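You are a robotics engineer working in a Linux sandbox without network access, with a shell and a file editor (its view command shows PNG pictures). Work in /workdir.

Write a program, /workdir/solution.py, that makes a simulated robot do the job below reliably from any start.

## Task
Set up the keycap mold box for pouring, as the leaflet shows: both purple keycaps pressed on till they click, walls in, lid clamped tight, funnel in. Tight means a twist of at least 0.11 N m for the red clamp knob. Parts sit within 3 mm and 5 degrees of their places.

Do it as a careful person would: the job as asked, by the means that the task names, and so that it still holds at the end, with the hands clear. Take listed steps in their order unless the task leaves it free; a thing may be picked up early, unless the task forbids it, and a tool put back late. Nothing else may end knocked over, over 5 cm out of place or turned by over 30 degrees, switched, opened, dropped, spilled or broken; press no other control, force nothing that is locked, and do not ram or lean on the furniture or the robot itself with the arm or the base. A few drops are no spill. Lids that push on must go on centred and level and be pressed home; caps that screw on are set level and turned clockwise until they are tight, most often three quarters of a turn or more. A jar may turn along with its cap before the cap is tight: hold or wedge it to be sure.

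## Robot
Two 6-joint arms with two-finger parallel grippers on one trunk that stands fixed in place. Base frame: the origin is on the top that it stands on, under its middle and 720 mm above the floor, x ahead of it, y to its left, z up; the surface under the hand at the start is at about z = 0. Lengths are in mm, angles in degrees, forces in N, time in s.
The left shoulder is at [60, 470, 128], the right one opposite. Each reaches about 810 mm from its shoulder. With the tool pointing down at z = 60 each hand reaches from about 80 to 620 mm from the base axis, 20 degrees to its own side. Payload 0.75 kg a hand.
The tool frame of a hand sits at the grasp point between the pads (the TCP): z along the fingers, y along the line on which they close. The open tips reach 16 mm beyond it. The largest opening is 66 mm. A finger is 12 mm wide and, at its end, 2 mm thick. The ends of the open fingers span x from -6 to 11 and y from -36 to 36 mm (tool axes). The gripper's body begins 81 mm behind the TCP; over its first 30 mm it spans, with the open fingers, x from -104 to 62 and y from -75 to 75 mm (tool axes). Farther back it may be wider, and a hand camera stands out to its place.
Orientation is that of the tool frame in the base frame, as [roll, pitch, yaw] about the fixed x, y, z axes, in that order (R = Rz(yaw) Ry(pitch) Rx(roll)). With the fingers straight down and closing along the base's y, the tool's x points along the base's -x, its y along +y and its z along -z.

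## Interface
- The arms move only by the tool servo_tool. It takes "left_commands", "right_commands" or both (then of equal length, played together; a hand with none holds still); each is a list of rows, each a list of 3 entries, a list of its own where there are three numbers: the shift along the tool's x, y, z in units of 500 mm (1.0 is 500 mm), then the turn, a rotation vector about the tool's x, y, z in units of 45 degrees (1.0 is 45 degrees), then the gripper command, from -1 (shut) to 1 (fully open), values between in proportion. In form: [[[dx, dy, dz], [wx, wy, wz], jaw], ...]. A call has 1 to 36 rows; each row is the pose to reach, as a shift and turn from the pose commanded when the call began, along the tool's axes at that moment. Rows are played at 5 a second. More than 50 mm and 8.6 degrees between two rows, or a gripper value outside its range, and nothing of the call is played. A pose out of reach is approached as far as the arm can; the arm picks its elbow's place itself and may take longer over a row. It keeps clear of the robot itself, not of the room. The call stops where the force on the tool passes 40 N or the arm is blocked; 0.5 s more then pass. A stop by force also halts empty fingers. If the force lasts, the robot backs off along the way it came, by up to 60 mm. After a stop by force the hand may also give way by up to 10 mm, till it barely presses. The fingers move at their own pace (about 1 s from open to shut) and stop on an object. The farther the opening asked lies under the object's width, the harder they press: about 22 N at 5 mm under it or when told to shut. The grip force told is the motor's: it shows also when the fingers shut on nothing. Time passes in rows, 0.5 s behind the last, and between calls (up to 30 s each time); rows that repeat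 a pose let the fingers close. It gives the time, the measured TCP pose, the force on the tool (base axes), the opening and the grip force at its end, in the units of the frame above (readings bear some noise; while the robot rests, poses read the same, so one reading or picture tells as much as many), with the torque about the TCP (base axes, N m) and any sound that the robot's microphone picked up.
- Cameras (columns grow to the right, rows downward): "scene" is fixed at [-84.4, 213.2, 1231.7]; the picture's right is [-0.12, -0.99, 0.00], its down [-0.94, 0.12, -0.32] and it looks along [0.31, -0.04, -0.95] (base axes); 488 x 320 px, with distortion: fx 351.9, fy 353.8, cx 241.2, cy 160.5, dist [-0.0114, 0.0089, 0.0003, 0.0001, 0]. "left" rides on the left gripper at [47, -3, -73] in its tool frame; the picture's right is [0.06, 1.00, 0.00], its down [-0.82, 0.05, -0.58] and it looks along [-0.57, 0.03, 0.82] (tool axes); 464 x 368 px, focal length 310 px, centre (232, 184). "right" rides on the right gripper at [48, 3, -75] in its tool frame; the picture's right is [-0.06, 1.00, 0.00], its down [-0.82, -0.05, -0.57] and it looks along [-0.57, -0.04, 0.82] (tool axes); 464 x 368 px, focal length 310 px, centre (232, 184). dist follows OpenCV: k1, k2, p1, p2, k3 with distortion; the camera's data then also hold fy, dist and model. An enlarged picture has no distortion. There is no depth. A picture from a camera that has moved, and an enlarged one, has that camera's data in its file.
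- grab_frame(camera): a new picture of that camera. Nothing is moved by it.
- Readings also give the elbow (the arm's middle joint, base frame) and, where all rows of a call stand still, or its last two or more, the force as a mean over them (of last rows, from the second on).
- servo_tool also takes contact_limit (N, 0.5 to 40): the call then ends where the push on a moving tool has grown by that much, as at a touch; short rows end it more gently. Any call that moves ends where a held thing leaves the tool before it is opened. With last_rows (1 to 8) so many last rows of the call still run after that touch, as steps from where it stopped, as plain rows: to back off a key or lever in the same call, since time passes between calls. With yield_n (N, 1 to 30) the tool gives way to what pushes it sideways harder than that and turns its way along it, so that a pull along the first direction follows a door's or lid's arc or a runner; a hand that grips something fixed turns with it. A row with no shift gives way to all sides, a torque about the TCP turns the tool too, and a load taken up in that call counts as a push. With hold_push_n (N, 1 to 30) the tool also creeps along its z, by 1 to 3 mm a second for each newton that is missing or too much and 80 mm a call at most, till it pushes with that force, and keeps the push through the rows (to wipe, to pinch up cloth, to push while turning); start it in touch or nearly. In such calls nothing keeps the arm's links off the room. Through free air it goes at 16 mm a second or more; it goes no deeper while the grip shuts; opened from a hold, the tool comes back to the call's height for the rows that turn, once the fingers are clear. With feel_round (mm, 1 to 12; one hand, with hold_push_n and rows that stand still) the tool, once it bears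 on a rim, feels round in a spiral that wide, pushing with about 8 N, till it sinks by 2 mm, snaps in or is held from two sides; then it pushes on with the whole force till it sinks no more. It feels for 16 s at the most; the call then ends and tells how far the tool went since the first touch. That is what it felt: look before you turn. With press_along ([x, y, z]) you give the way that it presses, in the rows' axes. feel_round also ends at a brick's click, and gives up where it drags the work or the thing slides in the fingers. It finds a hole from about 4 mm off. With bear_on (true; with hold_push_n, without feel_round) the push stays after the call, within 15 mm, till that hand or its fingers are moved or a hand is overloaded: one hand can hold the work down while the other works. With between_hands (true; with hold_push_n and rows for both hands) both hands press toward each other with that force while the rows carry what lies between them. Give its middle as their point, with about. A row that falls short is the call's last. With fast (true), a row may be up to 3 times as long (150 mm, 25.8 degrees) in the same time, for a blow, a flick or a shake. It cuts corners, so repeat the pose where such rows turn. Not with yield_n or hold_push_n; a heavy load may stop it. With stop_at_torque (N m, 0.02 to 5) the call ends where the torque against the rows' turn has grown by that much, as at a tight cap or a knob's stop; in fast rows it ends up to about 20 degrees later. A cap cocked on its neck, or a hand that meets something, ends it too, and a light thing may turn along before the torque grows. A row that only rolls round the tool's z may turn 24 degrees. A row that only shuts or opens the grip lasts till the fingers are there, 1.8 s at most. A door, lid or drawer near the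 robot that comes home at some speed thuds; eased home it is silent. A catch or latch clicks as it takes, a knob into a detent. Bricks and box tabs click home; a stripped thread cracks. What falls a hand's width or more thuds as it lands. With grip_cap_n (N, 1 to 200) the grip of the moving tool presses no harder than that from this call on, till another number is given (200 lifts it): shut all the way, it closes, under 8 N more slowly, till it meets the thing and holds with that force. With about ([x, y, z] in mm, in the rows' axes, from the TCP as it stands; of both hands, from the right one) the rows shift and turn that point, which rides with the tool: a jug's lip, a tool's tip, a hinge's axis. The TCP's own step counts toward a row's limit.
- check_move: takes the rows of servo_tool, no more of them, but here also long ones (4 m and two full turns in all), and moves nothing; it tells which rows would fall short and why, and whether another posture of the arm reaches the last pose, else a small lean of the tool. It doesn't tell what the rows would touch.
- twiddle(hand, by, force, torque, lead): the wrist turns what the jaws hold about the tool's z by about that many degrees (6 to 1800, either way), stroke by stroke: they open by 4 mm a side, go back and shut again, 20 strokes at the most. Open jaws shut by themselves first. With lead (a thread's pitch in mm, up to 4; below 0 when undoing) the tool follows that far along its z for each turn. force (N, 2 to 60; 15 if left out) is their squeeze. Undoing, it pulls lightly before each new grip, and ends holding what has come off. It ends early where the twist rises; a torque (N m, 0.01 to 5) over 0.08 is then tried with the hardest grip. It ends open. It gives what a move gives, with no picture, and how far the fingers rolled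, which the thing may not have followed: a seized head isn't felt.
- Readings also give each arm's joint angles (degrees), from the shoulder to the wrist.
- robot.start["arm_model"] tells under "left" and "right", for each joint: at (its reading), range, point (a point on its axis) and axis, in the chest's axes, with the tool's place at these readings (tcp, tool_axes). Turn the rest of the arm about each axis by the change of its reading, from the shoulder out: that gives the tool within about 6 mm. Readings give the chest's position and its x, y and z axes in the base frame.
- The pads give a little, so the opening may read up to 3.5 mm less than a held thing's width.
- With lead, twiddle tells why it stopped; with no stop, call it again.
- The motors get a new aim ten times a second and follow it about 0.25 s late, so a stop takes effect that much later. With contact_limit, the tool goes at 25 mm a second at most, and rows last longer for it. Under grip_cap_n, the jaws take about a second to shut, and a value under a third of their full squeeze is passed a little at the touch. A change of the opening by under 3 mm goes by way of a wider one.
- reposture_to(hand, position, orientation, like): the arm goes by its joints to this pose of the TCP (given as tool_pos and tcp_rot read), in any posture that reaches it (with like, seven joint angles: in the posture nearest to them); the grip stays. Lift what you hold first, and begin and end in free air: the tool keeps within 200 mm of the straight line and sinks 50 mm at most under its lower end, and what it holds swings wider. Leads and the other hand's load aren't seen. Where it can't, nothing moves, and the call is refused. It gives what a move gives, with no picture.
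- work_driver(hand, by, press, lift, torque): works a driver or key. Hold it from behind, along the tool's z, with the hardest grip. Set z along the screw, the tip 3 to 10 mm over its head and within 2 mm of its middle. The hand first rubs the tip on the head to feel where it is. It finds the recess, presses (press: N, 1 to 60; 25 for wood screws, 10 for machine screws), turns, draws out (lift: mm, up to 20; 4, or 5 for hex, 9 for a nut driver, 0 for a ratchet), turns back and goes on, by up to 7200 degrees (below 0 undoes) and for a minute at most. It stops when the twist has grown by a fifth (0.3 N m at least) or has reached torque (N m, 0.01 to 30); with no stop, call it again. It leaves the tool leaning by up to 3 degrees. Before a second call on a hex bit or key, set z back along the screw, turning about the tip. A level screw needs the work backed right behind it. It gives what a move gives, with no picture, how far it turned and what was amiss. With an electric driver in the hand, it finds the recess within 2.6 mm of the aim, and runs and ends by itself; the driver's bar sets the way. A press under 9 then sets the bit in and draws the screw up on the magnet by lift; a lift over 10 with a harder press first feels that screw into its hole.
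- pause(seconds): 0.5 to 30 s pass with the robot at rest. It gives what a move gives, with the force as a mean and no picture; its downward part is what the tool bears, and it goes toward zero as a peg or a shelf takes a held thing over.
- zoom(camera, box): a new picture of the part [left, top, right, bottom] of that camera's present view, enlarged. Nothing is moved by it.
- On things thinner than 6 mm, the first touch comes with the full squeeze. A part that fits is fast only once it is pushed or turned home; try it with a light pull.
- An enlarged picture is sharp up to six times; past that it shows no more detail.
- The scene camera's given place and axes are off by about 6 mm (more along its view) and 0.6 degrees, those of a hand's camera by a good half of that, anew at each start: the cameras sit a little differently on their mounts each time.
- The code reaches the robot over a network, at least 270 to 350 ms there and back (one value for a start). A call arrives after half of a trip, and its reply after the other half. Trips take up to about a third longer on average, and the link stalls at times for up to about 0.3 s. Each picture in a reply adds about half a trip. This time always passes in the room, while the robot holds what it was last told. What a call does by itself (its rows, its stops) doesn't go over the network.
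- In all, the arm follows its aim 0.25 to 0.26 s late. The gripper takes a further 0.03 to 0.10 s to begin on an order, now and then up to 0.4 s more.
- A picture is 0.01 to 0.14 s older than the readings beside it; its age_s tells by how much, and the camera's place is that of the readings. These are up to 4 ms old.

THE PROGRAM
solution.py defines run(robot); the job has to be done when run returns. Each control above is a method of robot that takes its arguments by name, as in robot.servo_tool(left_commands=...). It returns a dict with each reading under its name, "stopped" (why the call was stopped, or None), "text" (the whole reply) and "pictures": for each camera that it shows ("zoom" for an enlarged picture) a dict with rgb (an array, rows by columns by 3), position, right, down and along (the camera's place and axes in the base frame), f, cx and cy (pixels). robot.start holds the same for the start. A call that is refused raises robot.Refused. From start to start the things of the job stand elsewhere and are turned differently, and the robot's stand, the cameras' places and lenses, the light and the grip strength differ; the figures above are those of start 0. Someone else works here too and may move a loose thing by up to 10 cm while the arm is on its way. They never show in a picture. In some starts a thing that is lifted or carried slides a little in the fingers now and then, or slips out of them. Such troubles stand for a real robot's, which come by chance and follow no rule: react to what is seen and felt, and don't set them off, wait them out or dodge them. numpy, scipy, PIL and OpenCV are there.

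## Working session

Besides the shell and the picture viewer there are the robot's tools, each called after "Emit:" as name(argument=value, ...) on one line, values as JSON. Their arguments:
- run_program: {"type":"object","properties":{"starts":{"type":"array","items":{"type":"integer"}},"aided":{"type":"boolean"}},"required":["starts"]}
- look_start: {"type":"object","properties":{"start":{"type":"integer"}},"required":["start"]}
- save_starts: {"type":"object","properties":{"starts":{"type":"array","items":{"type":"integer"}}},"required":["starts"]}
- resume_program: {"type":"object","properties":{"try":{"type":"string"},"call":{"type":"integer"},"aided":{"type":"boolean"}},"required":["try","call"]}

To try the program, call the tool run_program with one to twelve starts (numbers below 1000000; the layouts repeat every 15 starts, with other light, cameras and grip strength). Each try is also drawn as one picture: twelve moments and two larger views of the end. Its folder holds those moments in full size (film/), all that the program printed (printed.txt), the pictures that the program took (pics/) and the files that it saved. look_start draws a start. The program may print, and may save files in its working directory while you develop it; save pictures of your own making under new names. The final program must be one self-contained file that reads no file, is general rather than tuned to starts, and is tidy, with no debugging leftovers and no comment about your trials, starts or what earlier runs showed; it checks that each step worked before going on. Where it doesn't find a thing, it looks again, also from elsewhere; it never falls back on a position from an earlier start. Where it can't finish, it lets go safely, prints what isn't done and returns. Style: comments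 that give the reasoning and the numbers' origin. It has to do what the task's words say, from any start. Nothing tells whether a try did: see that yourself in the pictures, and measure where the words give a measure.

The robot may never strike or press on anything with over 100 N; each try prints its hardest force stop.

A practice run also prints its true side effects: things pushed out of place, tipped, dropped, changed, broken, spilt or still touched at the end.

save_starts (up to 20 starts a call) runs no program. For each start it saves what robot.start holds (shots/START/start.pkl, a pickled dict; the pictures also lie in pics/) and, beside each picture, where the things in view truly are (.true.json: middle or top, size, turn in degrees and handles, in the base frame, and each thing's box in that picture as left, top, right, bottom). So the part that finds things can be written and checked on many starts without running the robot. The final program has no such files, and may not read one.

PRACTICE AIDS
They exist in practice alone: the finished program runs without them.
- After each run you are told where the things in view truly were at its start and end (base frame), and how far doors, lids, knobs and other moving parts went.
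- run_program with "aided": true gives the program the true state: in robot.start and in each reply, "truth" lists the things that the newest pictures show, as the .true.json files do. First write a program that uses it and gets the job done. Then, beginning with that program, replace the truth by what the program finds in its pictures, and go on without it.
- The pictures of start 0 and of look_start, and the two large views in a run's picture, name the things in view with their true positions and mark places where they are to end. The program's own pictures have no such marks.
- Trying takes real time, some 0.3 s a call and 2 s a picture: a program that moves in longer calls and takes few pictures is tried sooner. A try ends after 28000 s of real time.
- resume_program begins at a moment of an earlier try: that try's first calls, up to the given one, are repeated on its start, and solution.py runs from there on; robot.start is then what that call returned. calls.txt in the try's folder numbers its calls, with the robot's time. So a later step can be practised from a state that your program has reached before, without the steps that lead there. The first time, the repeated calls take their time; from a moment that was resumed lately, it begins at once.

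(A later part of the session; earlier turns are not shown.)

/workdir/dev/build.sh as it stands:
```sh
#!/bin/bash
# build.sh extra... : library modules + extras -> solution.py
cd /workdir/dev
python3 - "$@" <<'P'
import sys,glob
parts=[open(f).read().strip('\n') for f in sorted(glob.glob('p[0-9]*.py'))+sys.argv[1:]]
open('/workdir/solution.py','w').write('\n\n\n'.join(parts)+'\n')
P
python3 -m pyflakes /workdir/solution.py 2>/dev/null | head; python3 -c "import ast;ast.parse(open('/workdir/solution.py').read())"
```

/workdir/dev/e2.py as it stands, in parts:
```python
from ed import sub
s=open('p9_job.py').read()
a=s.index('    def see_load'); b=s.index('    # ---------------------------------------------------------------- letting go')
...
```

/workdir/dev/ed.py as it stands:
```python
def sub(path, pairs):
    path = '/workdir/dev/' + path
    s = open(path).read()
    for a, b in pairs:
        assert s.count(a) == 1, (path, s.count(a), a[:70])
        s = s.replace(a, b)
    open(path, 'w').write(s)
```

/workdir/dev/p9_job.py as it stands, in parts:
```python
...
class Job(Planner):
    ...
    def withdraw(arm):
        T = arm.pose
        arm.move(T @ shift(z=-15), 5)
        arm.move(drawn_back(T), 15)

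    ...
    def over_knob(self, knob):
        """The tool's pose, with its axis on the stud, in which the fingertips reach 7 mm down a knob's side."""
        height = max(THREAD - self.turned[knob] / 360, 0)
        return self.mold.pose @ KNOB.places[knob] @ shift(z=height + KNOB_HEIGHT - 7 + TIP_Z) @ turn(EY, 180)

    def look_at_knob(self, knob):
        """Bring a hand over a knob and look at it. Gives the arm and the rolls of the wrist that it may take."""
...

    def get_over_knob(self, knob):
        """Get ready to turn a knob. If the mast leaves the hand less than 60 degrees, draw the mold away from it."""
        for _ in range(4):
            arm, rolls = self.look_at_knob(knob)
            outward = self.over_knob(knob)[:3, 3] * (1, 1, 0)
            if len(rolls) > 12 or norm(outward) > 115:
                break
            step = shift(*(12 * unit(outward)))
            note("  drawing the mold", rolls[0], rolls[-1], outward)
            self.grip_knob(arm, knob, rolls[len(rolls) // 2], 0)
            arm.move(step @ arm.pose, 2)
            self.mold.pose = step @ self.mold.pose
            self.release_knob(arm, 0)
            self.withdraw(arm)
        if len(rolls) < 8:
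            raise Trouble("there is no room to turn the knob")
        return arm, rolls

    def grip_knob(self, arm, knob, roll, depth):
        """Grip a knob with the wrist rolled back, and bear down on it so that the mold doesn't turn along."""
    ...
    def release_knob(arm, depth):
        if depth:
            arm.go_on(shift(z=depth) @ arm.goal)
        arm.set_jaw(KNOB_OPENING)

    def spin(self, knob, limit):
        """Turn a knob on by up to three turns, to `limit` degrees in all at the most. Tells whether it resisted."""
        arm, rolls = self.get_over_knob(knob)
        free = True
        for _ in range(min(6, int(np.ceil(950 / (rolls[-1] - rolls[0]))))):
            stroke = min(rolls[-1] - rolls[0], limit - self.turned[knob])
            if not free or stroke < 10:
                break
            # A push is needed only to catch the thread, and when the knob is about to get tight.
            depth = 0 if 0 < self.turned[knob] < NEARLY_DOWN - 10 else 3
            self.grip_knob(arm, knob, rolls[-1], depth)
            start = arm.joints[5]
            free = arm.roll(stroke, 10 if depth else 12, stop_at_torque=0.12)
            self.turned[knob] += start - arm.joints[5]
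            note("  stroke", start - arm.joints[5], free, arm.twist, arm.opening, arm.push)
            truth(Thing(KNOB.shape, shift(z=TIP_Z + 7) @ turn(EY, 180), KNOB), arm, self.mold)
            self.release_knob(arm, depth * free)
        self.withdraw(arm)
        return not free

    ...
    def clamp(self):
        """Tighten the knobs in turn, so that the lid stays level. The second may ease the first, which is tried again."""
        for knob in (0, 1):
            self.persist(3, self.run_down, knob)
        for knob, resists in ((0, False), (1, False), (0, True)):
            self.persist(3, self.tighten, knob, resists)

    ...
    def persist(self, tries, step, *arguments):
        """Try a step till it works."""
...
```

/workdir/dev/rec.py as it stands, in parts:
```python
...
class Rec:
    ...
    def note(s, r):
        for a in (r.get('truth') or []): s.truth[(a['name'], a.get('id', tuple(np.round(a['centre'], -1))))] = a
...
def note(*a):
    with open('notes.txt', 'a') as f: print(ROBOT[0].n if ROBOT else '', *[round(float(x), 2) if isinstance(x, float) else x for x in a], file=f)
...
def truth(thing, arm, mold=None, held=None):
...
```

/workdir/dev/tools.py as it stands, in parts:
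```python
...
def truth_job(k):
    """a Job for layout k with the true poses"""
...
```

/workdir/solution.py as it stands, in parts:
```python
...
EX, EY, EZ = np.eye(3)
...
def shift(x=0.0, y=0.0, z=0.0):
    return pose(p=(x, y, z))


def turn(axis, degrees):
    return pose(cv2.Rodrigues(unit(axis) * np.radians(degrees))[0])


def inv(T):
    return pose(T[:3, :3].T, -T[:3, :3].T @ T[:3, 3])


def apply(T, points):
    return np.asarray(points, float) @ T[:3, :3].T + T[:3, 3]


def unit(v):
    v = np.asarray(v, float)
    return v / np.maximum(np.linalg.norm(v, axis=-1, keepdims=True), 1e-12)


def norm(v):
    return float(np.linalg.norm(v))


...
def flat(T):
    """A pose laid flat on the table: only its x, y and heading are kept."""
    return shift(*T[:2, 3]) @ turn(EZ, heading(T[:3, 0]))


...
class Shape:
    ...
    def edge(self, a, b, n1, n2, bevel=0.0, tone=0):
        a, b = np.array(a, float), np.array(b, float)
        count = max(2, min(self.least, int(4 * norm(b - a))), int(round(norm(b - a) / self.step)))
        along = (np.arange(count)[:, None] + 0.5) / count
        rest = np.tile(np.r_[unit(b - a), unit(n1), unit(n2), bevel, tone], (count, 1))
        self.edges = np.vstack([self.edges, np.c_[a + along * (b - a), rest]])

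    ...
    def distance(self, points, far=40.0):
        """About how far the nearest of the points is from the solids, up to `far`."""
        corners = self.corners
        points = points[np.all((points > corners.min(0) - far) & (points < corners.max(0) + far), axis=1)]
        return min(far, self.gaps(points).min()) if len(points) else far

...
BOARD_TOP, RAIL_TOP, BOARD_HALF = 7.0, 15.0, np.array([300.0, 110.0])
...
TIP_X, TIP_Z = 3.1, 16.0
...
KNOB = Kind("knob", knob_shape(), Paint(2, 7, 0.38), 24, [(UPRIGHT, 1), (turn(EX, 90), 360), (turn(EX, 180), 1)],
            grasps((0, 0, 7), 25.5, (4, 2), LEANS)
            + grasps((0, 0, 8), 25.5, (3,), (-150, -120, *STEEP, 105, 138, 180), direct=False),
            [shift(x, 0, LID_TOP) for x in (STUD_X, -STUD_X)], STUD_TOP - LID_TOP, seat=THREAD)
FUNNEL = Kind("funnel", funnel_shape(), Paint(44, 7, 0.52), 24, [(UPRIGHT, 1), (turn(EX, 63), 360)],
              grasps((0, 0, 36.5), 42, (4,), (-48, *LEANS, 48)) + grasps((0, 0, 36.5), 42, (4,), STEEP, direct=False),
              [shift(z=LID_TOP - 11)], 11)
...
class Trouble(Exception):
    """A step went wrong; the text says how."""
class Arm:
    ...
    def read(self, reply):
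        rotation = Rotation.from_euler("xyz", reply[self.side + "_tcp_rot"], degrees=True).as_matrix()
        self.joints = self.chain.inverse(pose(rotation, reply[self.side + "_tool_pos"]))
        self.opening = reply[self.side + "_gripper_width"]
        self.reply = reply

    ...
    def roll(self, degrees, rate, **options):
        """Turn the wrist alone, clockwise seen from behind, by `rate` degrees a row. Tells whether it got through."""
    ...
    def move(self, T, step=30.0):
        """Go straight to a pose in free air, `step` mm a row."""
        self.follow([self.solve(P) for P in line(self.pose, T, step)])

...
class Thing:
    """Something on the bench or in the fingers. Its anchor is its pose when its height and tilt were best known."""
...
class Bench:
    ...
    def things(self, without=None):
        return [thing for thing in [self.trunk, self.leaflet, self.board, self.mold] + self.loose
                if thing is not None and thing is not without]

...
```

```bash
cd /workdir/dev; cat p3_models.py; sed -n 1,149p p2_shape.py | grep -n "def \|\"\"\"" ; cat t42.py tools.py
```

```text
# ======================================================================================
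# The kit and the hand. Sizes were measured by fitting these shapes to enlarged pictures.
# A thing's origin is the middle of its underside, x along its length, z up.
# ======================================================================================

PLATE_TOP, PEDESTAL_TOP, POST_TOP, STUD_TOP = 14.0, 17.6, 47.0, 66.0
STUD_X, STEM_X = 68.0, 15.0
WALL_HEIGHT, LID_THICKNESS, KNOB_HEIGHT, FUNNEL_HEIGHT = 34.0, 6.0, 14.0, 42.0
THREAD = 5.85       # a knob slips over its stud till it is this far above the lid; the pitch is 1 mm
BOARD_TOP, RAIL_TOP, BOARD_HALF = 7.0, 15.0, np.array([300.0, 110.0])
RAILS = np.array([203.0, 40.0])     # the middle between the lid's two rails, on the board


def base_shape():
    s = Shape(1.2)
    s.box(81, 44.7, 1.4, PLATE_TOP, bevel=1.3)
    x0, x1, x2, x3 = 36.2, 41.05, 47.0, 51.8    # each post is an L round a small pillar,
    y0, y1, y2, y3 = 16.15, 21.0, 27.0, 31.85   # with a slot 6 wide on two sides of it
    for a in (1, -1):
        s.box(6.4, 6.4, PLATE_TOP - 0.3, PEDESTAL_TOP, at=(a * STEM_X, 0), bevel=0.3, tone=1)
        stud = (a * STUD_X, 0)
        s.lathe([(2.95, PLATE_TOP), (2.95, STUD_TOP - 1)], at=stud)
        s.ring(1.95, STUD_TOP, (0, 1), (1, 1), at=stud)
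        s.ring(2.95, STUD_TOP - 1, (1, 0), (1, 1), at=stud)
        s.ring(2.95, PLATE_TOP, (1, 0), (0, -1), at=stud)
        for b in (1, -1):
            for plan in ([(x3, y3), (x0, y3), (x0, y2), (x1, y2), (x1, y1), (x2, y1), (x2, y0), (x3, y0)],
                         [(x0, y0), (x1, y0), (x1, y1), (x0, y1)]):
                plan = [(a * x, b * y) for x, y in plan][::a * b]
                s.prism([(x, y, PLATE_TOP) for x, y in plan], [(x, y, POST_TOP) for x, y in plan],
                        tone=-1, convex=False)
            for xa, xb, ya, yb in ((x0, x1, y0, y1), (x0, x3, y2, y3), (x2, x3, y0, y3), (x1, x3, y1, y3)):
                s.block((a * xa, b * ya, PLATE_TOP), (a * xb, b * yb, POST_TOP))
    return s


def keycap_shape():
    s = Shape(0.5)
    s.prism(rectangle(8.95, 8.95, 0), rectangle(7.65, 7.65, 8.4))
    s.ring(6.15, 8.4, (1, 0.3), (0, -1))
    slopes = np.radians([0, 22.5, 45, 67.5, 89])
    s.lathe(np.c_[6.15 * np.cos(slopes), 8.4 + 6.35 * np.sin(slopes)])
    return s


def wall_shape(length):
    s = Shape(2.0, least=20)
    s.prism(rectangle(length / 2, 2.5, 0), rectangle(length / 2, 2.5, WALL_HEIGHT - 1.2),
            rectangle(length / 2 - 1.2, 1.3, WALL_HEIGHT))
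    return s


def lid_shape():
    s = Shape(1.0)
    s.box(79.4, 28.2, 0, LID_THICKNESS, bevel=0.3)
    for x, radius in ((STUD_X, 3.3), (-STUD_X, 3.3), (30, 1.4), (-30, 1.4), (0, 6.65)):
        s.ring(radius, LID_THICKNESS, (0, 1), (-1, 0), at=(x, 0))
    return s


def knob_shape():
    s = Shape(0.6, rough=0.5)       # its side is fluted
    for radius, low, high in ((9.1, 0, 3.55), (12.55, 3.55, 13.8)):     # its collar and its body
        s.lathe([(radius, low), (radius, high)])
        s.ring(radius, low, (1, 0), (0, -1))
    s.ring(12.3, 13.8, (1, 0), (0, 1))
    s.ring(3.3, 13.8, (0, 1), (-1, 0))
    s.ring(3.3, 0, (0, -1), (-1, 0))
    return s


def knob_room():
    """All that a knob takes up on its way down the thread, without edges."""
    s = Shape()
    s.solid(np.vstack([knob_shape().corners + height * EZ for height in (0, THREAD)]))
    return s


def funnel_shape():
    s = Shape(0.8)
    s.lathe([(5.2, 0), (5.2, 11)])
    s.lathe([(12, 11), (12, 13), (21, 30), (21, FUNNEL_HEIGHT)], solid=False)
    section = [(4.2, 11), (12, 11), (12, 13), (21, 30), (21, FUNNEL_HEIGHT), (20.3, FUNNEL_HEIGHT), (4.2, 15)]
    for start in range(0, 360, 30):         # the bowl is hollow, so it is made of wedges
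        s.solid(np.array([apply(turn(EZ, start + side), (r, 0, z)) for side in (0, 30) for r, z in section]))
    s.ring(5.2, 0, (1, 0), (0, -1))
    s.ring(12, 11, (1, 0), (0, -1))
    s.ring(4, 15, (-1, 0), (-1, 1))
    s.ring(21, 30, (1, 0), (1, -0.5))
    s.ring(21, FUNNEL_HEIGHT, (1, 0), (0, 1))
    s.ring(19.5, FUNNEL_HEIGHT, (0, 1), (-1, 0))
    return s


def board_shape():
    """The kit's board, with the walls' two racks, the lid's two rails and the funnel's ring."""
    s = Shape(3.0)
    s.box(*BOARD_HALF, 0, BOARD_TOP)
    for y in (5, 60):
        for side in (1, -1):
            s.box(81, 3.5, BOARD_TOP, 17, at=(-197, y + 6.5 * side))
    for x in (-42, 42):
        s.box(4, 40, BOARD_TOP, RAIL_TOP, at=RAILS + (x, 0))
    s.lathe([(17, BOARD_TOP), (17, 21)], at=(263, -60))
    s.ring(17, 21, (1, 0), (0, 1), at=(263, -60))
    return s


def leaflet_shape():
    """A sheet that leans back on its stand, facing -y: its outline, its grid and its dark last panel."""
    s = Shape(4.0)
    face = shift(y=-96) @ turn(EX, 62)
    strokes = [((x, 0), (x, 302)) for x in (-210, 210)] + [((-210, y), (210, y)) for y in (0, 302)]
    strokes += [((x, 9), (x, 275)) for x in (-201, -67, 67, 201)] + [((-201, y), (201, y)) for y in (9, 98, 186, 275)]
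    strokes += [((x, 12), (x, 82)) for x in (73, 196)] + [((73, y), (196, y)) for y in (12, 82)]
    for a, b in strokes:
        s.edge(apply(face, (*a, 0)), apply(face, (*b, 0)), face[:3, 2], face[:3, 2])
    s.solid(np.array([(x, y, z) for x in (-210, 210) for y, z in ((-95, 0), (47, 266), (97, 0))], float))
    return s


def trunk_shape():
    """The robot's mast, which leans back, and the feet of its arms, in the base frame."""
    s = Shape()
    s.lathe([(55, 0), (55, 60)])
    s.lathe([(38, 60), (38, 110)])
    s.solid(np.array([apply(turn(EZ, a), (26, 0, 0)) + end
                      for a in range(0, 360, 45) for end in ((0, 0, 90), (-170, 0, 560))]))
    for y in (470, -470):
        s.lathe([(104, 0), (104, 19)], at=(60, y))
        s.lathe([(76, 19), (76, 190)], at=(60, y))
    return s


OPEN = 66.0
# A finger from its tip back: z, least and most x, and its inner and outer face beyond the jaws' gap.
FINGER = [(16, -1.8, 8.0, 0.0, 1.8), (-40, -22.4, 19.6, 5.7, 26.4), (-48, -26, 28.5, 5.4, 42), (-81, -32, 28.5, 5.4, 42)]
TIP_X, TIP_Z = 3.1, 16.0


@functools.lru_cache(maxsize=None)
def hand_shape(opening):
    """The hand in its tool frame, with those edges of the fingers that its own camera sees sharply."""
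    s = Shape(0.7)
    for side in (1, -1):
        def at(x, beyond, z):
            return x, side * (opening / 2 + beyond), z
        s.edge(at(7.93, -0.03, 16), at(-1.72, -0.06, 16), EZ, -side * EY, tone=-1)
        s.edge(at(-1.72, -0.06, 16), at(-18.67, 4.68, -30), (-1, 0, 0.3), -side * EY, tone=-1)
        s.edge(at(8.1, 1.76, 16), at(14.29, 15.41, -15), (1, 0, 0.2), (-0.2, side, 0.4), tone=-1)
        for pair in zip(FINGER, FINGER[1:]):
            s.solid(np.array([at(x, beyond, row[0]) for row in pair for x in row[1:3] for beyond in row[3:]]))
    return s


@functools.lru_cache(maxsize=None)
def finger_points(opening):
    """Points along the fingers' edges, closest together at the tips."""
    z, *bounds = np.array(FINGER, float)[::-1].T
    points = []
    for level in [*range(16, -24, -2), *range(-24, -81, -4)]:
        x0, x1, inner, outer = (np.interp(level, z, bound) for bound in bounds)
        points += itertools.product(np.linspace(x0, x1, 5 if level == TIP_Z else 2),
                                    [side * (opening / 2 + beyond) for side in (1, -1) for beyond in (inner, outer)], [level])
    return np.array(points, float)


# The gripper's body as the task gives it, continued up to the wrist, and room for the camera.
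BODY_POINTS = np.array([*itertools.product(np.linspace(-104, 62, 12), np.linspace(-75, 75, 11), [-81]),
                        *itertools.product(np.linspace(-104, 62, 6), np.linspace(-75, 75, 6), [-111]),
                        *itertools.product(np.linspace(-60, 60, 4), np.linspace(-60, 60, 4), [-160, -220]),
                        *itertools.product([35, 60], [-15, 15], [-68])], float)
6:def rectangle(half_x, half_y, z, at=(0, 0)):
11:    """Points on a thing's edges and round faces, and convex solids that stand for its body.
15:    """
17:    def __init__(self, step=1.5, least=2, rough=0.2):
25:    def edge(self, a, b, n1, n2, bevel=0.0, tone=0):
32:    def solid(self, points):
39:    def corners(self):
42:    def block(self, low, high):
45:    def prism(self, *outlines, bevel=0.0, tone=0, convex=True):
46:        """A body through outlines, from its foot up. They run anticlockwise seen from above."""
58:    def box(self, half_x, half_y, z0, z1, at=(0, 0), bevel=0.0, tone=0):
62:    def ring(self, radius, z, n1, n2, at=(0, 0), tone=0):
63:        """A circular edge; its faces' normals are given as (outward, upward)."""
72:    def lathe(self, profile, at=(0, 0), tone=0, solid=True):
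73:        """A round face from its (radius, z) profile, bottom up. Only its outline shows."""
85:    def add(self, other, T):
86:        """Take in another shape, which stands upright at pose T."""
98:    def gaps(self, points):
99:        """About how far each point is from the solids; below zero inside."""
102:    def distance(self, points, far=40.0):
103:        """About how far the nearest of the points is from the solids, up to `far`."""
108:    def outline(self, eye):
109:        """Edge points that face an eye: place, tangent, outward way, tone, whether on the outline,
110:        and whether their face is seen at a grazing angle."""
138:    def hides(self, points, eye, margin=-0.1):
139:        """Which points lie behind or inside a solid (grown by margin), seen from eye."""
exec(open('/workdir/dev/lib.py').read())
for k in map(int,sys.argv[1:]):
    J=truth_job(k); J.loose=[t for t in J.loose if t.kind is FUNNEL]; M=J.mold.pose
    for knob in (0,1):
        J.mold.pose=M; p=J.over_knob(knob)[:3,3]; 
        if norm(p[:2])>215: continue
        out=[]
        for d in (-15,-10,-5,0,10,20,30):
            J.mold.pose=shift(*(unit(p*(1,1,0))*d))@M; T=J.over_knob(knob)
            out.append('/'.join(str(5*len(J.roll_range(a,T))) for a in J.arms))
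        print(k,knob,p.round(),*out,flush=True)
import pickle, json, glob, os, sys
def draw(pic, items, scale=1, others=()):
    im=cv2.resize(pic.rgb,None,fx=scale,fy=scale,interpolation=cv2.INTER_CUBIC).copy()
    for k,(shape,T) in enumerate(items):
        pl,px,ac,to,rim,_=visible_edges(shape,T,pic,others)
        for p,r in zip(px,rim):
            cv2.circle(im,tuple(np.round(((p+0.5)*scale-0.5)*16).astype(int)),14,[(0,255,0),(255,255,0),(255,0,255),(0,255,255)][k%4] if r else (0,160,255),-1,cv2.LINE_AA,4)
    return im
def save(name,im): cv2.imwrite(name,im[:,:,::-1])
def loadpic(path):
    d=json.load(open(path+'.json')); d['rgb']=cv2.imread(path+'.png')[:,:,::-1].copy(); return d
def shape_fit(make, g, free, obs, paint=None, rounds=3, verbose=True, reach=1.0):
    """obs: list of [picture, T, others]; fits shape parameters and poses together"""
    g=dict(g)
    for it in range(rounds):
        sh=make(**g); rows=[]; rhs=[]; n=len(obs); scores=[]
        for k,o in enumerate(obs):
            pic=o[0]; others=o[2]; spread=o[4]
            f=fit(sh,o[1],pic,reach,np.minimum(spread,[3,3,.3,1,1,3]) if spread[2]<1 else spread,paint=paint,others=others); o[1]=T=f.pose; scores.append(round(f.score,2))
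            E=visible_edges(sh,T,pic,others,paint is not None); pl,px,ac,to,rim,_=E
            pr=max(3,0.6*reach*pic.scale(T[:3,3]))
            off,me=edge_candidates(pic,E,pr,paint)
            b=me*np.exp(-.5*(off/(0.5*pr))**2); j=b.argmax(1); w=b[np.arange(len(j)),j]*np.where(rim,1,.3); d=off[np.arange(len(j)),j]; d[w<1e-3]=0
            J=np.zeros((len(pl),6*n+len(free)))
            for a in range(6):
                s=np.zeros(6); s[a]=1e-3 if a<3 else 1e-5
                J[:,6*k+a]=np.sum((pic.project(apply(nudge(T,s),pl))-px)*ac,1)/s[a]
            from scipy.spatial import cKDTree
            eye=apply(inv(T),pic.eye)
            for a,name in enumerate(free):
                g2=dict(g); g2[name]+=0.01
                p2,t2=make(**g2).outline(eye)[:2]; dist,idx=cKDTree(p2).query(pl)
                J[:,6*n+a]=np.where(dist<0.05,np.sum((pic.project(apply(T,p2[idx]))-px)*ac,1)/0.01,0)
            rows.append(J*np.sqrt(w)[:,None]); rhs.append(d*np.sqrt(w))
        J=np.vstack(rows); r=np.concatenate(rhs); W=np.concatenate([4/np.r_[o[4][:3],np.radians(o[4][3:])]**2 for o in obs]+[[1.0]*len(free)]); H=J.T@J+np.diag(W); x=np.linalg.solve(H,J.T@r+W*np.concatenate([difference(o[3],o[1]) for o in obs]+[[0]*len(free)]))
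        for k,o in enumerate(obs): o[1]=nudge(o[1],x[6*k:6*k+6])
        for a,name in enumerate(free): g[name]+=x[6*n+a]
        if verbose: print(scores,'rms',round(float(np.std(r-J@x)),2),{k:round(float(g[k]),2) for k in free})
    sd=np.sqrt(np.diag(np.linalg.inv(H)))[6*n:]
    if verbose: print('sd',dict(zip(free,sd.round(2).tolist())))
    return g
def vload(run,k):
    d=pickle.load(open(glob.glob(f'/workdir/runs/{run}/v{k:03d}.pkl')[0],'rb')); p=Picture(d['pic'])
    if d['tool'] is not None: p.blockers=[(hand_shape(round(min(d['opening'],66))),d['tool'])]
    return p,d
def hsv(c):
    r,g,b=np.moveaxis(np.asarray(c,np.float32),-1,0); hi=np.maximum(np.maximum(r,g),b); lo=np.minimum(np.minimum(r,g),b)
    return np.degrees(np.arctan2(3**.5*(g-b),2*r-g-b))%360,(hi-lo)/(hi+10),hi
def note(*a): pass
def show(*a): pass
def truth_job(k):
    """a Job for layout k with the true poses"""
    S=pickle.load(open(f'/workdir/shots/{k}/start.pkl','rb'))
    class R: start=S
    J=Job(R); tr={}
    for f in glob.glob(f'/workdir/shots/{k}/**/*.true.json',recursive=True):
        d=json.load(open(f)); d=d if isinstance(d,list) else [v for v in d.values() if isinstance(v,list)][0]
        for a in d: tr[(a['name'],tuple(a['centre']))]=a
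    for a in tr.values():
        n=a['name']; c=a['centre']; 
        if 'leaflet' in n: J.leaflet=Thing(leaflet_shape(),shift(c[0],c[1],0)@turn(EZ,a['yaw']))
        elif 'board' in n: J.board=Thing(board_shape(),shift(c[0],c[1],0)@turn(EZ,a['yaw']))
        elif 'box base' in n: J.mold=Thing(base_shape(),shift(c[0],c[1],c[2]-33)@turn(EZ,a['yaw']))
        for kind in KINDS:
            if NAMES[kind.name] in n:
                att=turn(EZ,a['yaw'])@(turn(EX,63) if a['tilt']>50 else np.eye(4))
                J.loose.append(Thing(kind.shape,kind.resting(att,np.array([c[0],c[1],a['foot_top_z'][0] if a['tilt']<50 else 7*(c[2]>18)])),kind))
    for a in tr.values():
        if 3<a.get('tilt',0)<50 and J.board is not None:
            for t in J.loose:
                if norm((t.middle-a['centre'])[:2])<3:
                    g=np.array([J.inside_board(t.middle+e)-J.inside_board(t.middle-e) for e in (EX,EY)]+[0]); R=turn(np.cross(g,EZ),a['tilt'])@turn(EZ,a['yaw'])
                    t.pose=shift(*(a['centre']-apply(R,t.kind.middle)))@R
    if J.board is None: w=[t for t in J.loose if t.kind is LONG_WALL]; m=np.mean([t.middle for t in w],0); J.board=Thing(board_shape(),shift(m[0]-32.5,m[1]-230,0)@turn(EZ,-90))
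    return J
```

```bash
cd /workdir/dev; cat p1_geometry.py | grep -n -A3 "^def " | grep -v "^--" | head -120; cp p*.py bak/ 2>/dev/null; mkdir -p bak3; cp p*.py bak3/
```

```text
8:def pose(R=None, p=(0, 0, 0)):
9-    T = np.eye(4)
10-    if R is not None:
11-        T[:3, :3] = R
16:def shift(x=0.0, y=0.0, z=0.0):
17-    return pose(p=(x, y, z))
18-
19-
20:def turn(axis, degrees):
21-    return pose(cv2.Rodrigues(unit(axis) * np.radians(degrees))[0])
22-
23-
24:def inv(T):
25-    return pose(T[:3, :3].T, -T[:3, :3].T @ T[:3, 3])
26-
27-
28:def apply(T, points):
29-    return np.asarray(points, float) @ T[:3, :3].T + T[:3, 3]
30-
31-
32:def unit(v):
33-    v = np.asarray(v, float)
34-    return v / np.maximum(np.linalg.norm(v, axis=-1, keepdims=True), 1e-12)
35-
37:def norm(v):
38-    return float(np.linalg.norm(v))
39-
40-
41:def rotvec(R):
42-    """The rotation vector of a matrix, in radians."""
43-    return Rotation.from_matrix(R[:3, :3]).as_rotvec()
44-
46:def nudge(T, step):
47-    """T shifted by step[:3] and turned about its own origin by step[3:] (outer axes, radians)."""
48-    return pose(cv2.Rodrigues(np.array(step[3:], float))[0] @ T[:3, :3], T[:3, 3] + step[:3])
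49-
51:def difference(A, B):
52-    """The step with nudge(B, step) == A."""
53-    return np.r_[A[:3, 3] - B[:3, 3], rotvec(A[:3, :3] @ B[:3, :3].T)]
54-
56:def apart(A, B):
57-    """The distance and the angle between two poses."""
58-    d = difference(A, B)
59-    return norm(d[:3]), np.degrees(norm(d[3:]))
62:def angle(a, b):
63-    return float(np.degrees(np.arccos(np.clip(unit(a) @ unit(b), -1, 1))))
64-
65-
66:def heading(v):
67-    return float(np.degrees(np.arctan2(v[1], v[0])))
68-
69-
70:def wrap(degrees, period=360.0):
71-    return (degrees + period / 2) % period - period / 2
72-
73-
74:def swing(a, b):
75-    """The shortest turn that takes direction a to direction b."""
76-    axis = np.cross(unit(a), unit(b))
77-    if norm(axis) < 1e-9:
82:def line(A, B, length=30.0, degrees=5.0):
83-    """Poses from just after A up to B, on a straight line and no farther apart than asked."""
84-    distance, turned = apart(A, B)
85-    count = int(max(1, np.ceil(distance / length), np.ceil(turned / degrees)))
90:def flat(T):
91-    """A pose laid flat on the table: only its x, y and heading are kept."""
92-    return shift(*T[:2, 3]) @ turn(EZ, heading(T[:3, 0]))
93-
95:def tilt(T):
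96-    """How far a pose's z axis is from upright."""
97-    return angle(T[:3, 2], EZ)
```

```bash
cd /workdir/dev; cat p4b_find.py; cat lib.py
```

```text
# ======================================================================================
# Finding things whose place isn't known
# ======================================================================================


def edge_maps(picture, blur):
    """For eight directions, where the picture has a clear edge across that direction, give or take `blur` px."""
    image = cv2.GaussianBlur(picture.smooth, (0, 0), max(0.25 * blur, 0.3))
    dx, dy = (cv2.Sobel(image, cv2.CV_32F, a, 1 - a, scale=1 / 8) for a in (1, 0))
    xx, xy, yy = (dx * dx).sum(2), (dx * dy).sum(2), (dy * dy).sum(2)
    direction = 0.5 * np.arctan2(2 * xy, xx - yy)
    contrast = np.sqrt(xx + yy) / (25 + image.mean(2)) * np.hypot(1, 0.3 * blur)
    merit = np.clip((contrast - 0.008) / 0.04, 0, 1)
    merit[cv2.dilate(picture.silhouette(picture.blockers).astype(np.uint8), np.ones((9, 9))) > 0] = 0
    size = 2 * int(0.6 * blur) + 1
    maps = []
    for k in range(8):
        near = cv2.dilate(merit * np.cos(direction - np.float32(k * np.pi / 8)) ** 16, np.ones((size, size)))
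        near = cv2.GaussianBlur(near, (0, 0), 0.4 * blur)
        # In a cluttered part of the picture there are edges everywhere, so they tell less.
        maps.append(near - 0.6 * cv2.blur(near, (6 * size + 1,) * 2))
    return np.pad(np.array(maps), ((0, 0), (1, 1), (1, 1)))


def search(shape, picture, around, span, turns, step, others=(), tries=5):
    """Find a shape that stands up to `span` (x, y) from a pose, turned by one of `turns` about the vertical."""
    centre = around[:3, 3]
    grid = np.array([(x, y, 0) for x in np.arange(-span[0], span[0] + 1, step)
                     for y in np.arange(-span[1], span[1] + 1, step)])
    maps = edge_maps(picture, max(step * picture.scale(centre), 2.0))
    moved = (grid @ picture.camera[:3, :3]).astype(np.float32)
    guesses = []
    for degrees in turns:
        T = nudge(around, np.r_[0, 0, 0, 0, 0, np.radians(degrees)])
        eye = apply(inv(T), picture.eye)
        places, tangents, outs, _, rim, _ = shape.outline(eye)
        keep = np.flatnonzero(~shape.hides(places + 0.05 * outs, eye) & (rim | (rim.mean() < 0.2)))
        keep = keep[::1 + len(keep) // 130]
        points = apply(T, places[keep])
        along = picture.project(apply(T, places[keep] + tangents[keep])) - picture.project(points)
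        bins = np.round(np.arctan2(along[:, 0], -along[:, 1]) * 8 / np.pi).astype(int) % 8
        c = apply(inv(picture.camera), points).astype(np.float32)[None] + moved[:, None]
        pixels = c[..., :2] * (picture.f / np.maximum(c[..., 2:], 1)) + (picture.centre + 1.5).astype(np.float32)
        pixels = np.clip(pixels, 0, picture.size + 1).astype(np.int32)
        scores = maps[bins, pixels[..., 1], pixels[..., 0]].mean(1)
        guesses += [(scores[i], shift(*grid[i]) @ T) for i in np.argsort(-scores)[:20]]
    starts = []
    for _, T in sorted(guesses, key=lambda guess: -guess[0]):
        if len(starts) < tries and all(apart(T, other)[0] > 2.5 * step or apart(T, other)[1] > 12 for other in starts):
            starts.append(T)
    return best_of(fit(shape, T, picture, 1.5 * step, spread=(15, 15, 8, 3, 3, 6), others=others) for T in starts)


def track(shape, T, picture, others=()):
    """Find the mold or the lid near a pose, or as far from it as someone may have moved it.

    Slid along its length, either still scores up to 0.7 by its long edges, so only a high score ends the search.
    """
    best = fit(shape, T, picture, 7, (8, 8, 8, 5, 5, 6), others=others)
    for enough, span, turns, step in ((0.9, 30, range(-12, 13, 4), 3), (0.75, 130, range(-90, 90, 5), 5)):
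        if best.score < enough:
            best = best_of([best, search(shape, picture, T, (span, span), turns, step, others)])
    return best


def on_ray(kind, attitude, picture, pixel, level):
    """The pose of a part that rests in this attitude at a level, with its middle seen at a pixel."""
    T = kind.resting(attitude, level * EZ)
    return shift(*picture.on_level(pixel, apply(T, kind.middle)[2])[:2]) @ T


def match_blob(kind, picture, blob, level, others):
    """The fit of a part to a blob of its colour, scored by its edges and by how well it covers the blob."""
    rows, columns = np.nonzero(blob)
    size = int(kind.radius * picture.scale(picture.on_level((columns[0], rows[0]), level)))
    left, top, right, bottom = window = np.clip(
        [columns.min() - size, rows.min() - size, columns.max() + size, rows.max() + size], 0, np.tile(picture.size, 2))
    free = ~picture.silhouette(picture.blockers, window)
    blob = cv2.morphologyEx(blob[top:bottom, left:right].astype(np.uint8), cv2.MORPH_CLOSE, np.ones((1 + size // 2,) * 2)) > 0

    def covered(T):
        return picture.silhouette([(kind.shape, T)], window) & free

    def centre(mask):
        return np.argwhere(mask).sum(0)[::-1] / max(mask.sum(), 1) + (left, top)

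    def overlap(T):
        """Most parts stand upright, so other poses count a little less."""
        mask = covered(T)
        return (mask & blob).sum() / (mask | blob).sum() * np.interp(tilt(T), (8, 50), (1.0, 0.9))

    def centred(attitude):
        first = on_ray(kind, attitude, picture, centre(blob), level)
        return on_ray(kind, attitude, picture, 2 * centre(blob) - centre(covered(first)), level)

    starts = []
    resting = [kind.attitudes(rest, 15) for rest in kind.rests]
    # On the board's edge a small part leans by 20 to 30 degrees.
    leaning = [attitude @ turn(apply(turn(EZ, way), EX), 24) for attitude in resting[0] for way in range(0, 360, 45)]
    for attitudes in resting + [leaning]:
        starts += sorted(((overlap(T), T) for T in map(centred, attitudes)), key=lambda start: -start[0])[:4]
    most = max(share for share, _ in starts)
    fits = [fit(kind.shape, T, picture, 0.15 * kind.radius + 1.5, (10, 10, 4, 8, 8, 15), kind.paint, others)
            for share, T in starts if share >= 0.75 * most]
    return best_of(found._replace(score=found.score * overlap(found.pose)) for found in fits)


def spot(kind, picture, level_at, others=(), ignored=()):
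    """Find the parts of one kind by their colour and shape. Gives a list of fits.

    level_at tells how high a part seen at a pixel lies. What the `ignored` things cover is left out.
    """
    masked = cv2.dilate(picture.silhouette(ignored).astype(np.uint8), np.ones((7, 7))) > 0
    mask = (paint_score(picture.smooth, kind.paint) > 0.5) & ~picture.silhouette(picture.blockers) & ~masked
    mask = cv2.morphologyEx(mask.astype(np.uint8), cv2.MORPH_OPEN, np.ones((2, 2)))
    count, labels, boxes, centres = cv2.connectedComponentsWithStats(mask)
    found = []
    for label in range(1, count):
        _, _, width, height, area = boxes[label]
        size = kind.radius * picture.scale(picture.on_level(centres[label], 15))
        left, top, right, bottom = np.maximum(np.r_[centres[label] - 5 * size, centres[label] + 5 * size], 0).astype(int)
        # A part covers 1 to 3 times its radius squared, and comes twice at the most. Far more of its
        # colour round it is cloth or the like; a blob far too small is a speck or a glint.
        if (size > 4 and area > 0.15 * size ** 2 and mask[top:bottom, left:right].sum() < 7.5 * size ** 2
                and 0.6 * size < max(width, height) < 3.5 * size):
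            found.append(match_blob(kind, picture, labels == label, level_at(centres[label]), others))
    return found
import glob
for f in sorted(glob.glob('/workdir/dev/p[0-9]*.py'))+['/workdir/dev/rec.py','/workdir/dev/tools.py']: exec(compile(open(f).read(),f,'exec'))
def mosaic(k):
    d=pickle.load(open(glob.glob(f'/workdir/runs/0*_start{k}/tiles.pkl')[0],'rb')); t=d['tiles']
    m=dict(t[0][0]); m['rgb']=np.vstack([np.hstack([x['rgb'] for x in row]) for row in t]); return m,d
```

```bash
cd /workdir/dev; python3 - <<'E'
from ed import sub
sub('p9_job.py', [
('''    def get_over_knob(self, knob):
        """Get ready to turn a knob. If the mast leaves the hand less than 60 degrees, draw the mold away from it."""
        for _ in range(4):
            arm, rolls = self.look_at_knob(knob)
            outward = self.over_knob(knob)[:3, 3] * (1, 1, 0)
            if len(rolls) > 12 or norm(outward) > 115:
                break
            step = shift(*(12 * unit(outward)))
            note("  drawing the mold", rolls[0], rolls[-1], outward)
            self.grip_knob(arm, knob, rolls[len(rolls) // 2], 0)
            arm.move(step @ arm.pose, 2)
            self.mold.pose = step @ self.mold.pose
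            self.release_knob(arm, 0)
            self.withdraw(arm)
        if len(rolls) < 8:
            raise Trouble("there is no room to turn the knob")
        return arm, rolls
''','''    def carry_mold(self, knob, way):
        """Move the mold about this way, by a knob that is on its thread. It is lifted over the board's edge."""
        def gap(step):
            T = shift(z=BOARD_TOP + 2) @ flat(step @ self.mold.pose)
            return min(3, *(min(other.shape.distance(apply(inv(other.pose) @ T, self.mold.shape.corners)),
                                self.mold.shape.distance(apply(inv(T), other.corners))) for other in self.things(self.mold)))

        arm, rolls = self.look_at_knob(knob)
        step = max((shift(*apply(turn(EZ, aside), way)) for aside in (0, 20, -20, 40, -40)), key=gap)
        note("  carrying the mold", step[:3, 3], gap(step))
        self.grip_knob(arm, knob, np.clip(arm.joints[5], rolls[0], rolls[-1]), 0)
        for T in [shift(z=10) @ arm.pose, shift(z=10) @ step @ arm.pose, step @ arm.pose]:
            arm.move(T, 3)
            truth(Thing(KNOB.shape, shift(z=TIP_Z + 7) @ turn(EY, 180), KNOB), arm, self.mold)
        self.mold.pose = step @ self.mold.pose
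        self.release_knob(arm, 0)
        self.withdraw(arm)

    def get_over_knob(self, knob):
        """Get ready to turn a knob. Less than 105 mm from the mast's axis the hand can hardly turn, so the mold is moved."""
        outward = self.over_knob(knob)[:3, 3] * (1, 1, 0)
        if norm(outward) < 105 and self.turned[1 - knob] > 720:
            self.carry_mold(1 - knob, (118 - norm(outward)) * unit(outward))
        arm, rolls = self.look_at_knob(knob)
        if len(rolls) < 8:
            raise Trouble("there is no room to turn the knob")
        return arm, rolls
'''),
('''            free = arm.roll(stroke, 10 if depth else 12, stop_at_torque=0.12)
''','''            # Near the end the stroke stops at less, as a tight knob may take the mold along with under 0.12 N m.
            free = arm.roll(stroke, 10 if depth else 12, stop_at_torque=0.08 if depth and self.turned[knob] else 0.12)
'''),
('''        for knob in (0, 1):
            self.persist(3, self.run_down, knob)
        for knob, resists in ((0, False), (1, False), (0, True)):
''','''        near, far = sorted((0, 1), key=lambda knob: norm(self.over_knob(knob)[:2, 3]))
        for knob in (far, near):
            self.persist(3, self.run_down, knob)
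        for knob, resists in ((far, False), (near, False), (far, True)):
'''),
])
E
cat > t43.py <<'E'
exec(open('/workdir/dev/lib.py').read())
J=truth_job(10); J.loose=[t for t in J.loose if t.kind is FUNNEL]
def gap(step):
    self=J
    T = shift(z=BOARD_TOP + 2) @ flat(step @ self.mold.pose)
    return [min(other.shape.distance(apply(inv(other.pose) @ T, self.mold.shape.corners)),
                        self.mold.shape.distance(apply(inv(T), other.corners))) for other in self.things(self.mold)]
o=J.over_knob(1)[:3,3]*(1,1,0); print(o, J.over_knob(0)[:3,3])
for a in (0,20,-20,40,-40): print(a, gap(shift(*apply(turn(EZ,a),(118-norm(o))*unit(o)))))
E
python3 t43.py; ./build.sh rec.py; python3 -m pyflakes ../solution.py 2>&1 | head
```

```text
[91.26  6.93  0.  ] [226.74  -4.93  87.85]
0 [40.0, 40.0, np.float64(4.699999999999999), 40.0]
20 [40.0, 40.0, np.float64(4.699999999999999), 40.0]
-20 [40.0, 40.0, np.float64(4.699999999999999), 40.0]
40 [40.0, 40.0, np.float64(4.699999999999999), 40.0]
-40 [40.0, 40.0, np.float64(4.699999999999999), 40.0]
python3.13: No module named pyflakes
```

Emit:
run_program(starts=[100,115], aided=true)

```text
start 100: the program ran to its end; ended at 1759 s after 882 calls; force stops 0; side effects: none; picture: runs/025_start100/film.png
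truly, at the start (base frame, mm): mold box base middle [159.0, 1.0, 38.0], turned -5.0 degrees; long mold wall middle [335.0, 370.0, 24.0], turned -90.0 degrees; short mold wall middle [335.0, 278.0, 24.0], turned -90.0 degrees; long mold wall middle [280.0, 370.0, 24.0], turned -90.0 degrees; short mold wall middle [280.0, 278.0, 24.0], turned -90.0 degrees; white mold lid middle [315.0, -63.0, 18.0], turned -90.0 degrees; yellow pouring funnel middle [382.0, 160.0, 28.0], turned -169.0 degrees; purple master keycap middle [180.0, 174.0, 15.0], turned 155.0 degrees; red clamp knob middle [127.0, -127.0, 7.0], turned -75.0 degrees; purple master keycap middle [67.0, 277.0, 8.0], turned 180.0 degrees; red clamp knob middle [242.0, -179.0, 7.0], turned 166.0 degrees; mold box kit board middle [275.0, 140.0, 11.0], turned -90.0 degrees; leaflet middle [559.0, 438.0, 133.0], turned -84.0 degrees; folded purple t-shirt middle [320.0, -331.0, 31.0], turned -89.0 degrees; folded purple t-shirt middle [314.0, -326.0, 10.0], turned -91.0 degrees; teal t-shirt middle [556.0, -339.0, 28.0]
truly, at the end (base frame, mm): mold box base middle [180.0, 3.0, 38.0], turned -3.0 degrees; long mold wall middle [181.0, 27.0, 36.0], turned 177.0 degrees; white mold lid middle [180.0, 4.0, 56.0], turned 177.0 degrees; yellow pouring funnel middle [179.0, 3.0, 68.0], turned -137.0 degrees; purple master keycap middle [195.0, 2.0, 32.0], turned 177.0 degrees; red clamp knob middle [247.0, -1.0, 68.0], turned 94.0 degrees; red clamp knob middle [112.0, 6.0, 65.0], turned 174.0 degrees; orange t-shirt middle [308.0, 618.0, 28.0]; folded purple t-shirt middle [320.0, -331.0, 31.0], turned -89.0 degrees; folded purple t-shirt middle [314.0, -326.0, 10.0], turned -91.0 degrees
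The mold box is ready for pouring.

start 115: the program ran to its end; ended at 1681 s after 833 calls; force stops 0; side effects: none; picture: runs/025_start115/film.png
truly, at the start (base frame, mm): mold box base middle [159.0, 1.0, 38.0], turned -5.0 degrees; long mold wall middle [335.0, 370.0, 24.0], turned -90.0 degrees; short mold wall middle [335.0, 278.0, 24.0], turned -90.0 degrees; long mold wall middle [280.0, 370.0, 24.0], turned -90.0 degrees; short mold wall middle [280.0, 278.0, 24.0], turned -90.0 degrees; white mold lid middle [315.0, -63.0, 18.0], turned -90.0 degrees; yellow pouring funnel middle [382.0, 160.0, 28.0], turned -169.0 degrees; purple master keycap middle [180.0, 174.0, 15.0], turned 155.0 degrees; red clamp knob middle [127.0, -127.0, 7.0], turned -75.0 degrees; purple master keycap middle [67.0, 277.0, 8.0], turned 180.0 degrees; red clamp knob middle [242.0, -179.0, 7.0], turned 166.0 degrees; leaflet middle [559.0, 438.0, 133.0], turned -84.0 degrees; mold box kit board middle [275.0, 140.0, 11.0], turned -90.0 degrees; folded purple t-shirt middle [320.0, -331.0, 31.0], turned -89.0 degrees; folded purple t-shirt middle [314.0, -326.0, 10.0], turned -91.0 degrees; orange t-shirt middle [308.0, 618.0, 28.0]
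truly, at the end (base frame, mm): mold box base middle [181.0, 6.0, 38.0], turned -2.0 degrees; long mold wall middle [182.0, 31.0, 36.0], turned 178.0 degrees; white mold lid middle [181.0, 7.0, 56.0], turned 178.0 degrees; yellow pouring funnel middle [181.0, 8.0, 68.0], turned 159.0 degrees; purple master keycap middle [196.0, 6.0, 32.0], turned -93.0 degrees; red clamp knob middle [248.0, 4.0, 68.0], turned 136.0 degrees; red clamp knob middle [113.0, 9.0, 65.0], turned 147.0 degrees; orange t-shirt middle [308.0, 618.0, 28.0]; folded purple t-shirt middle [320.0, -331.0, 31.0], turned -89.0 degrees; folded purple t-shirt middle [314.0, -326.0, 10.0], turned -91.0 degrees
The mold box is ready for pouring.
```

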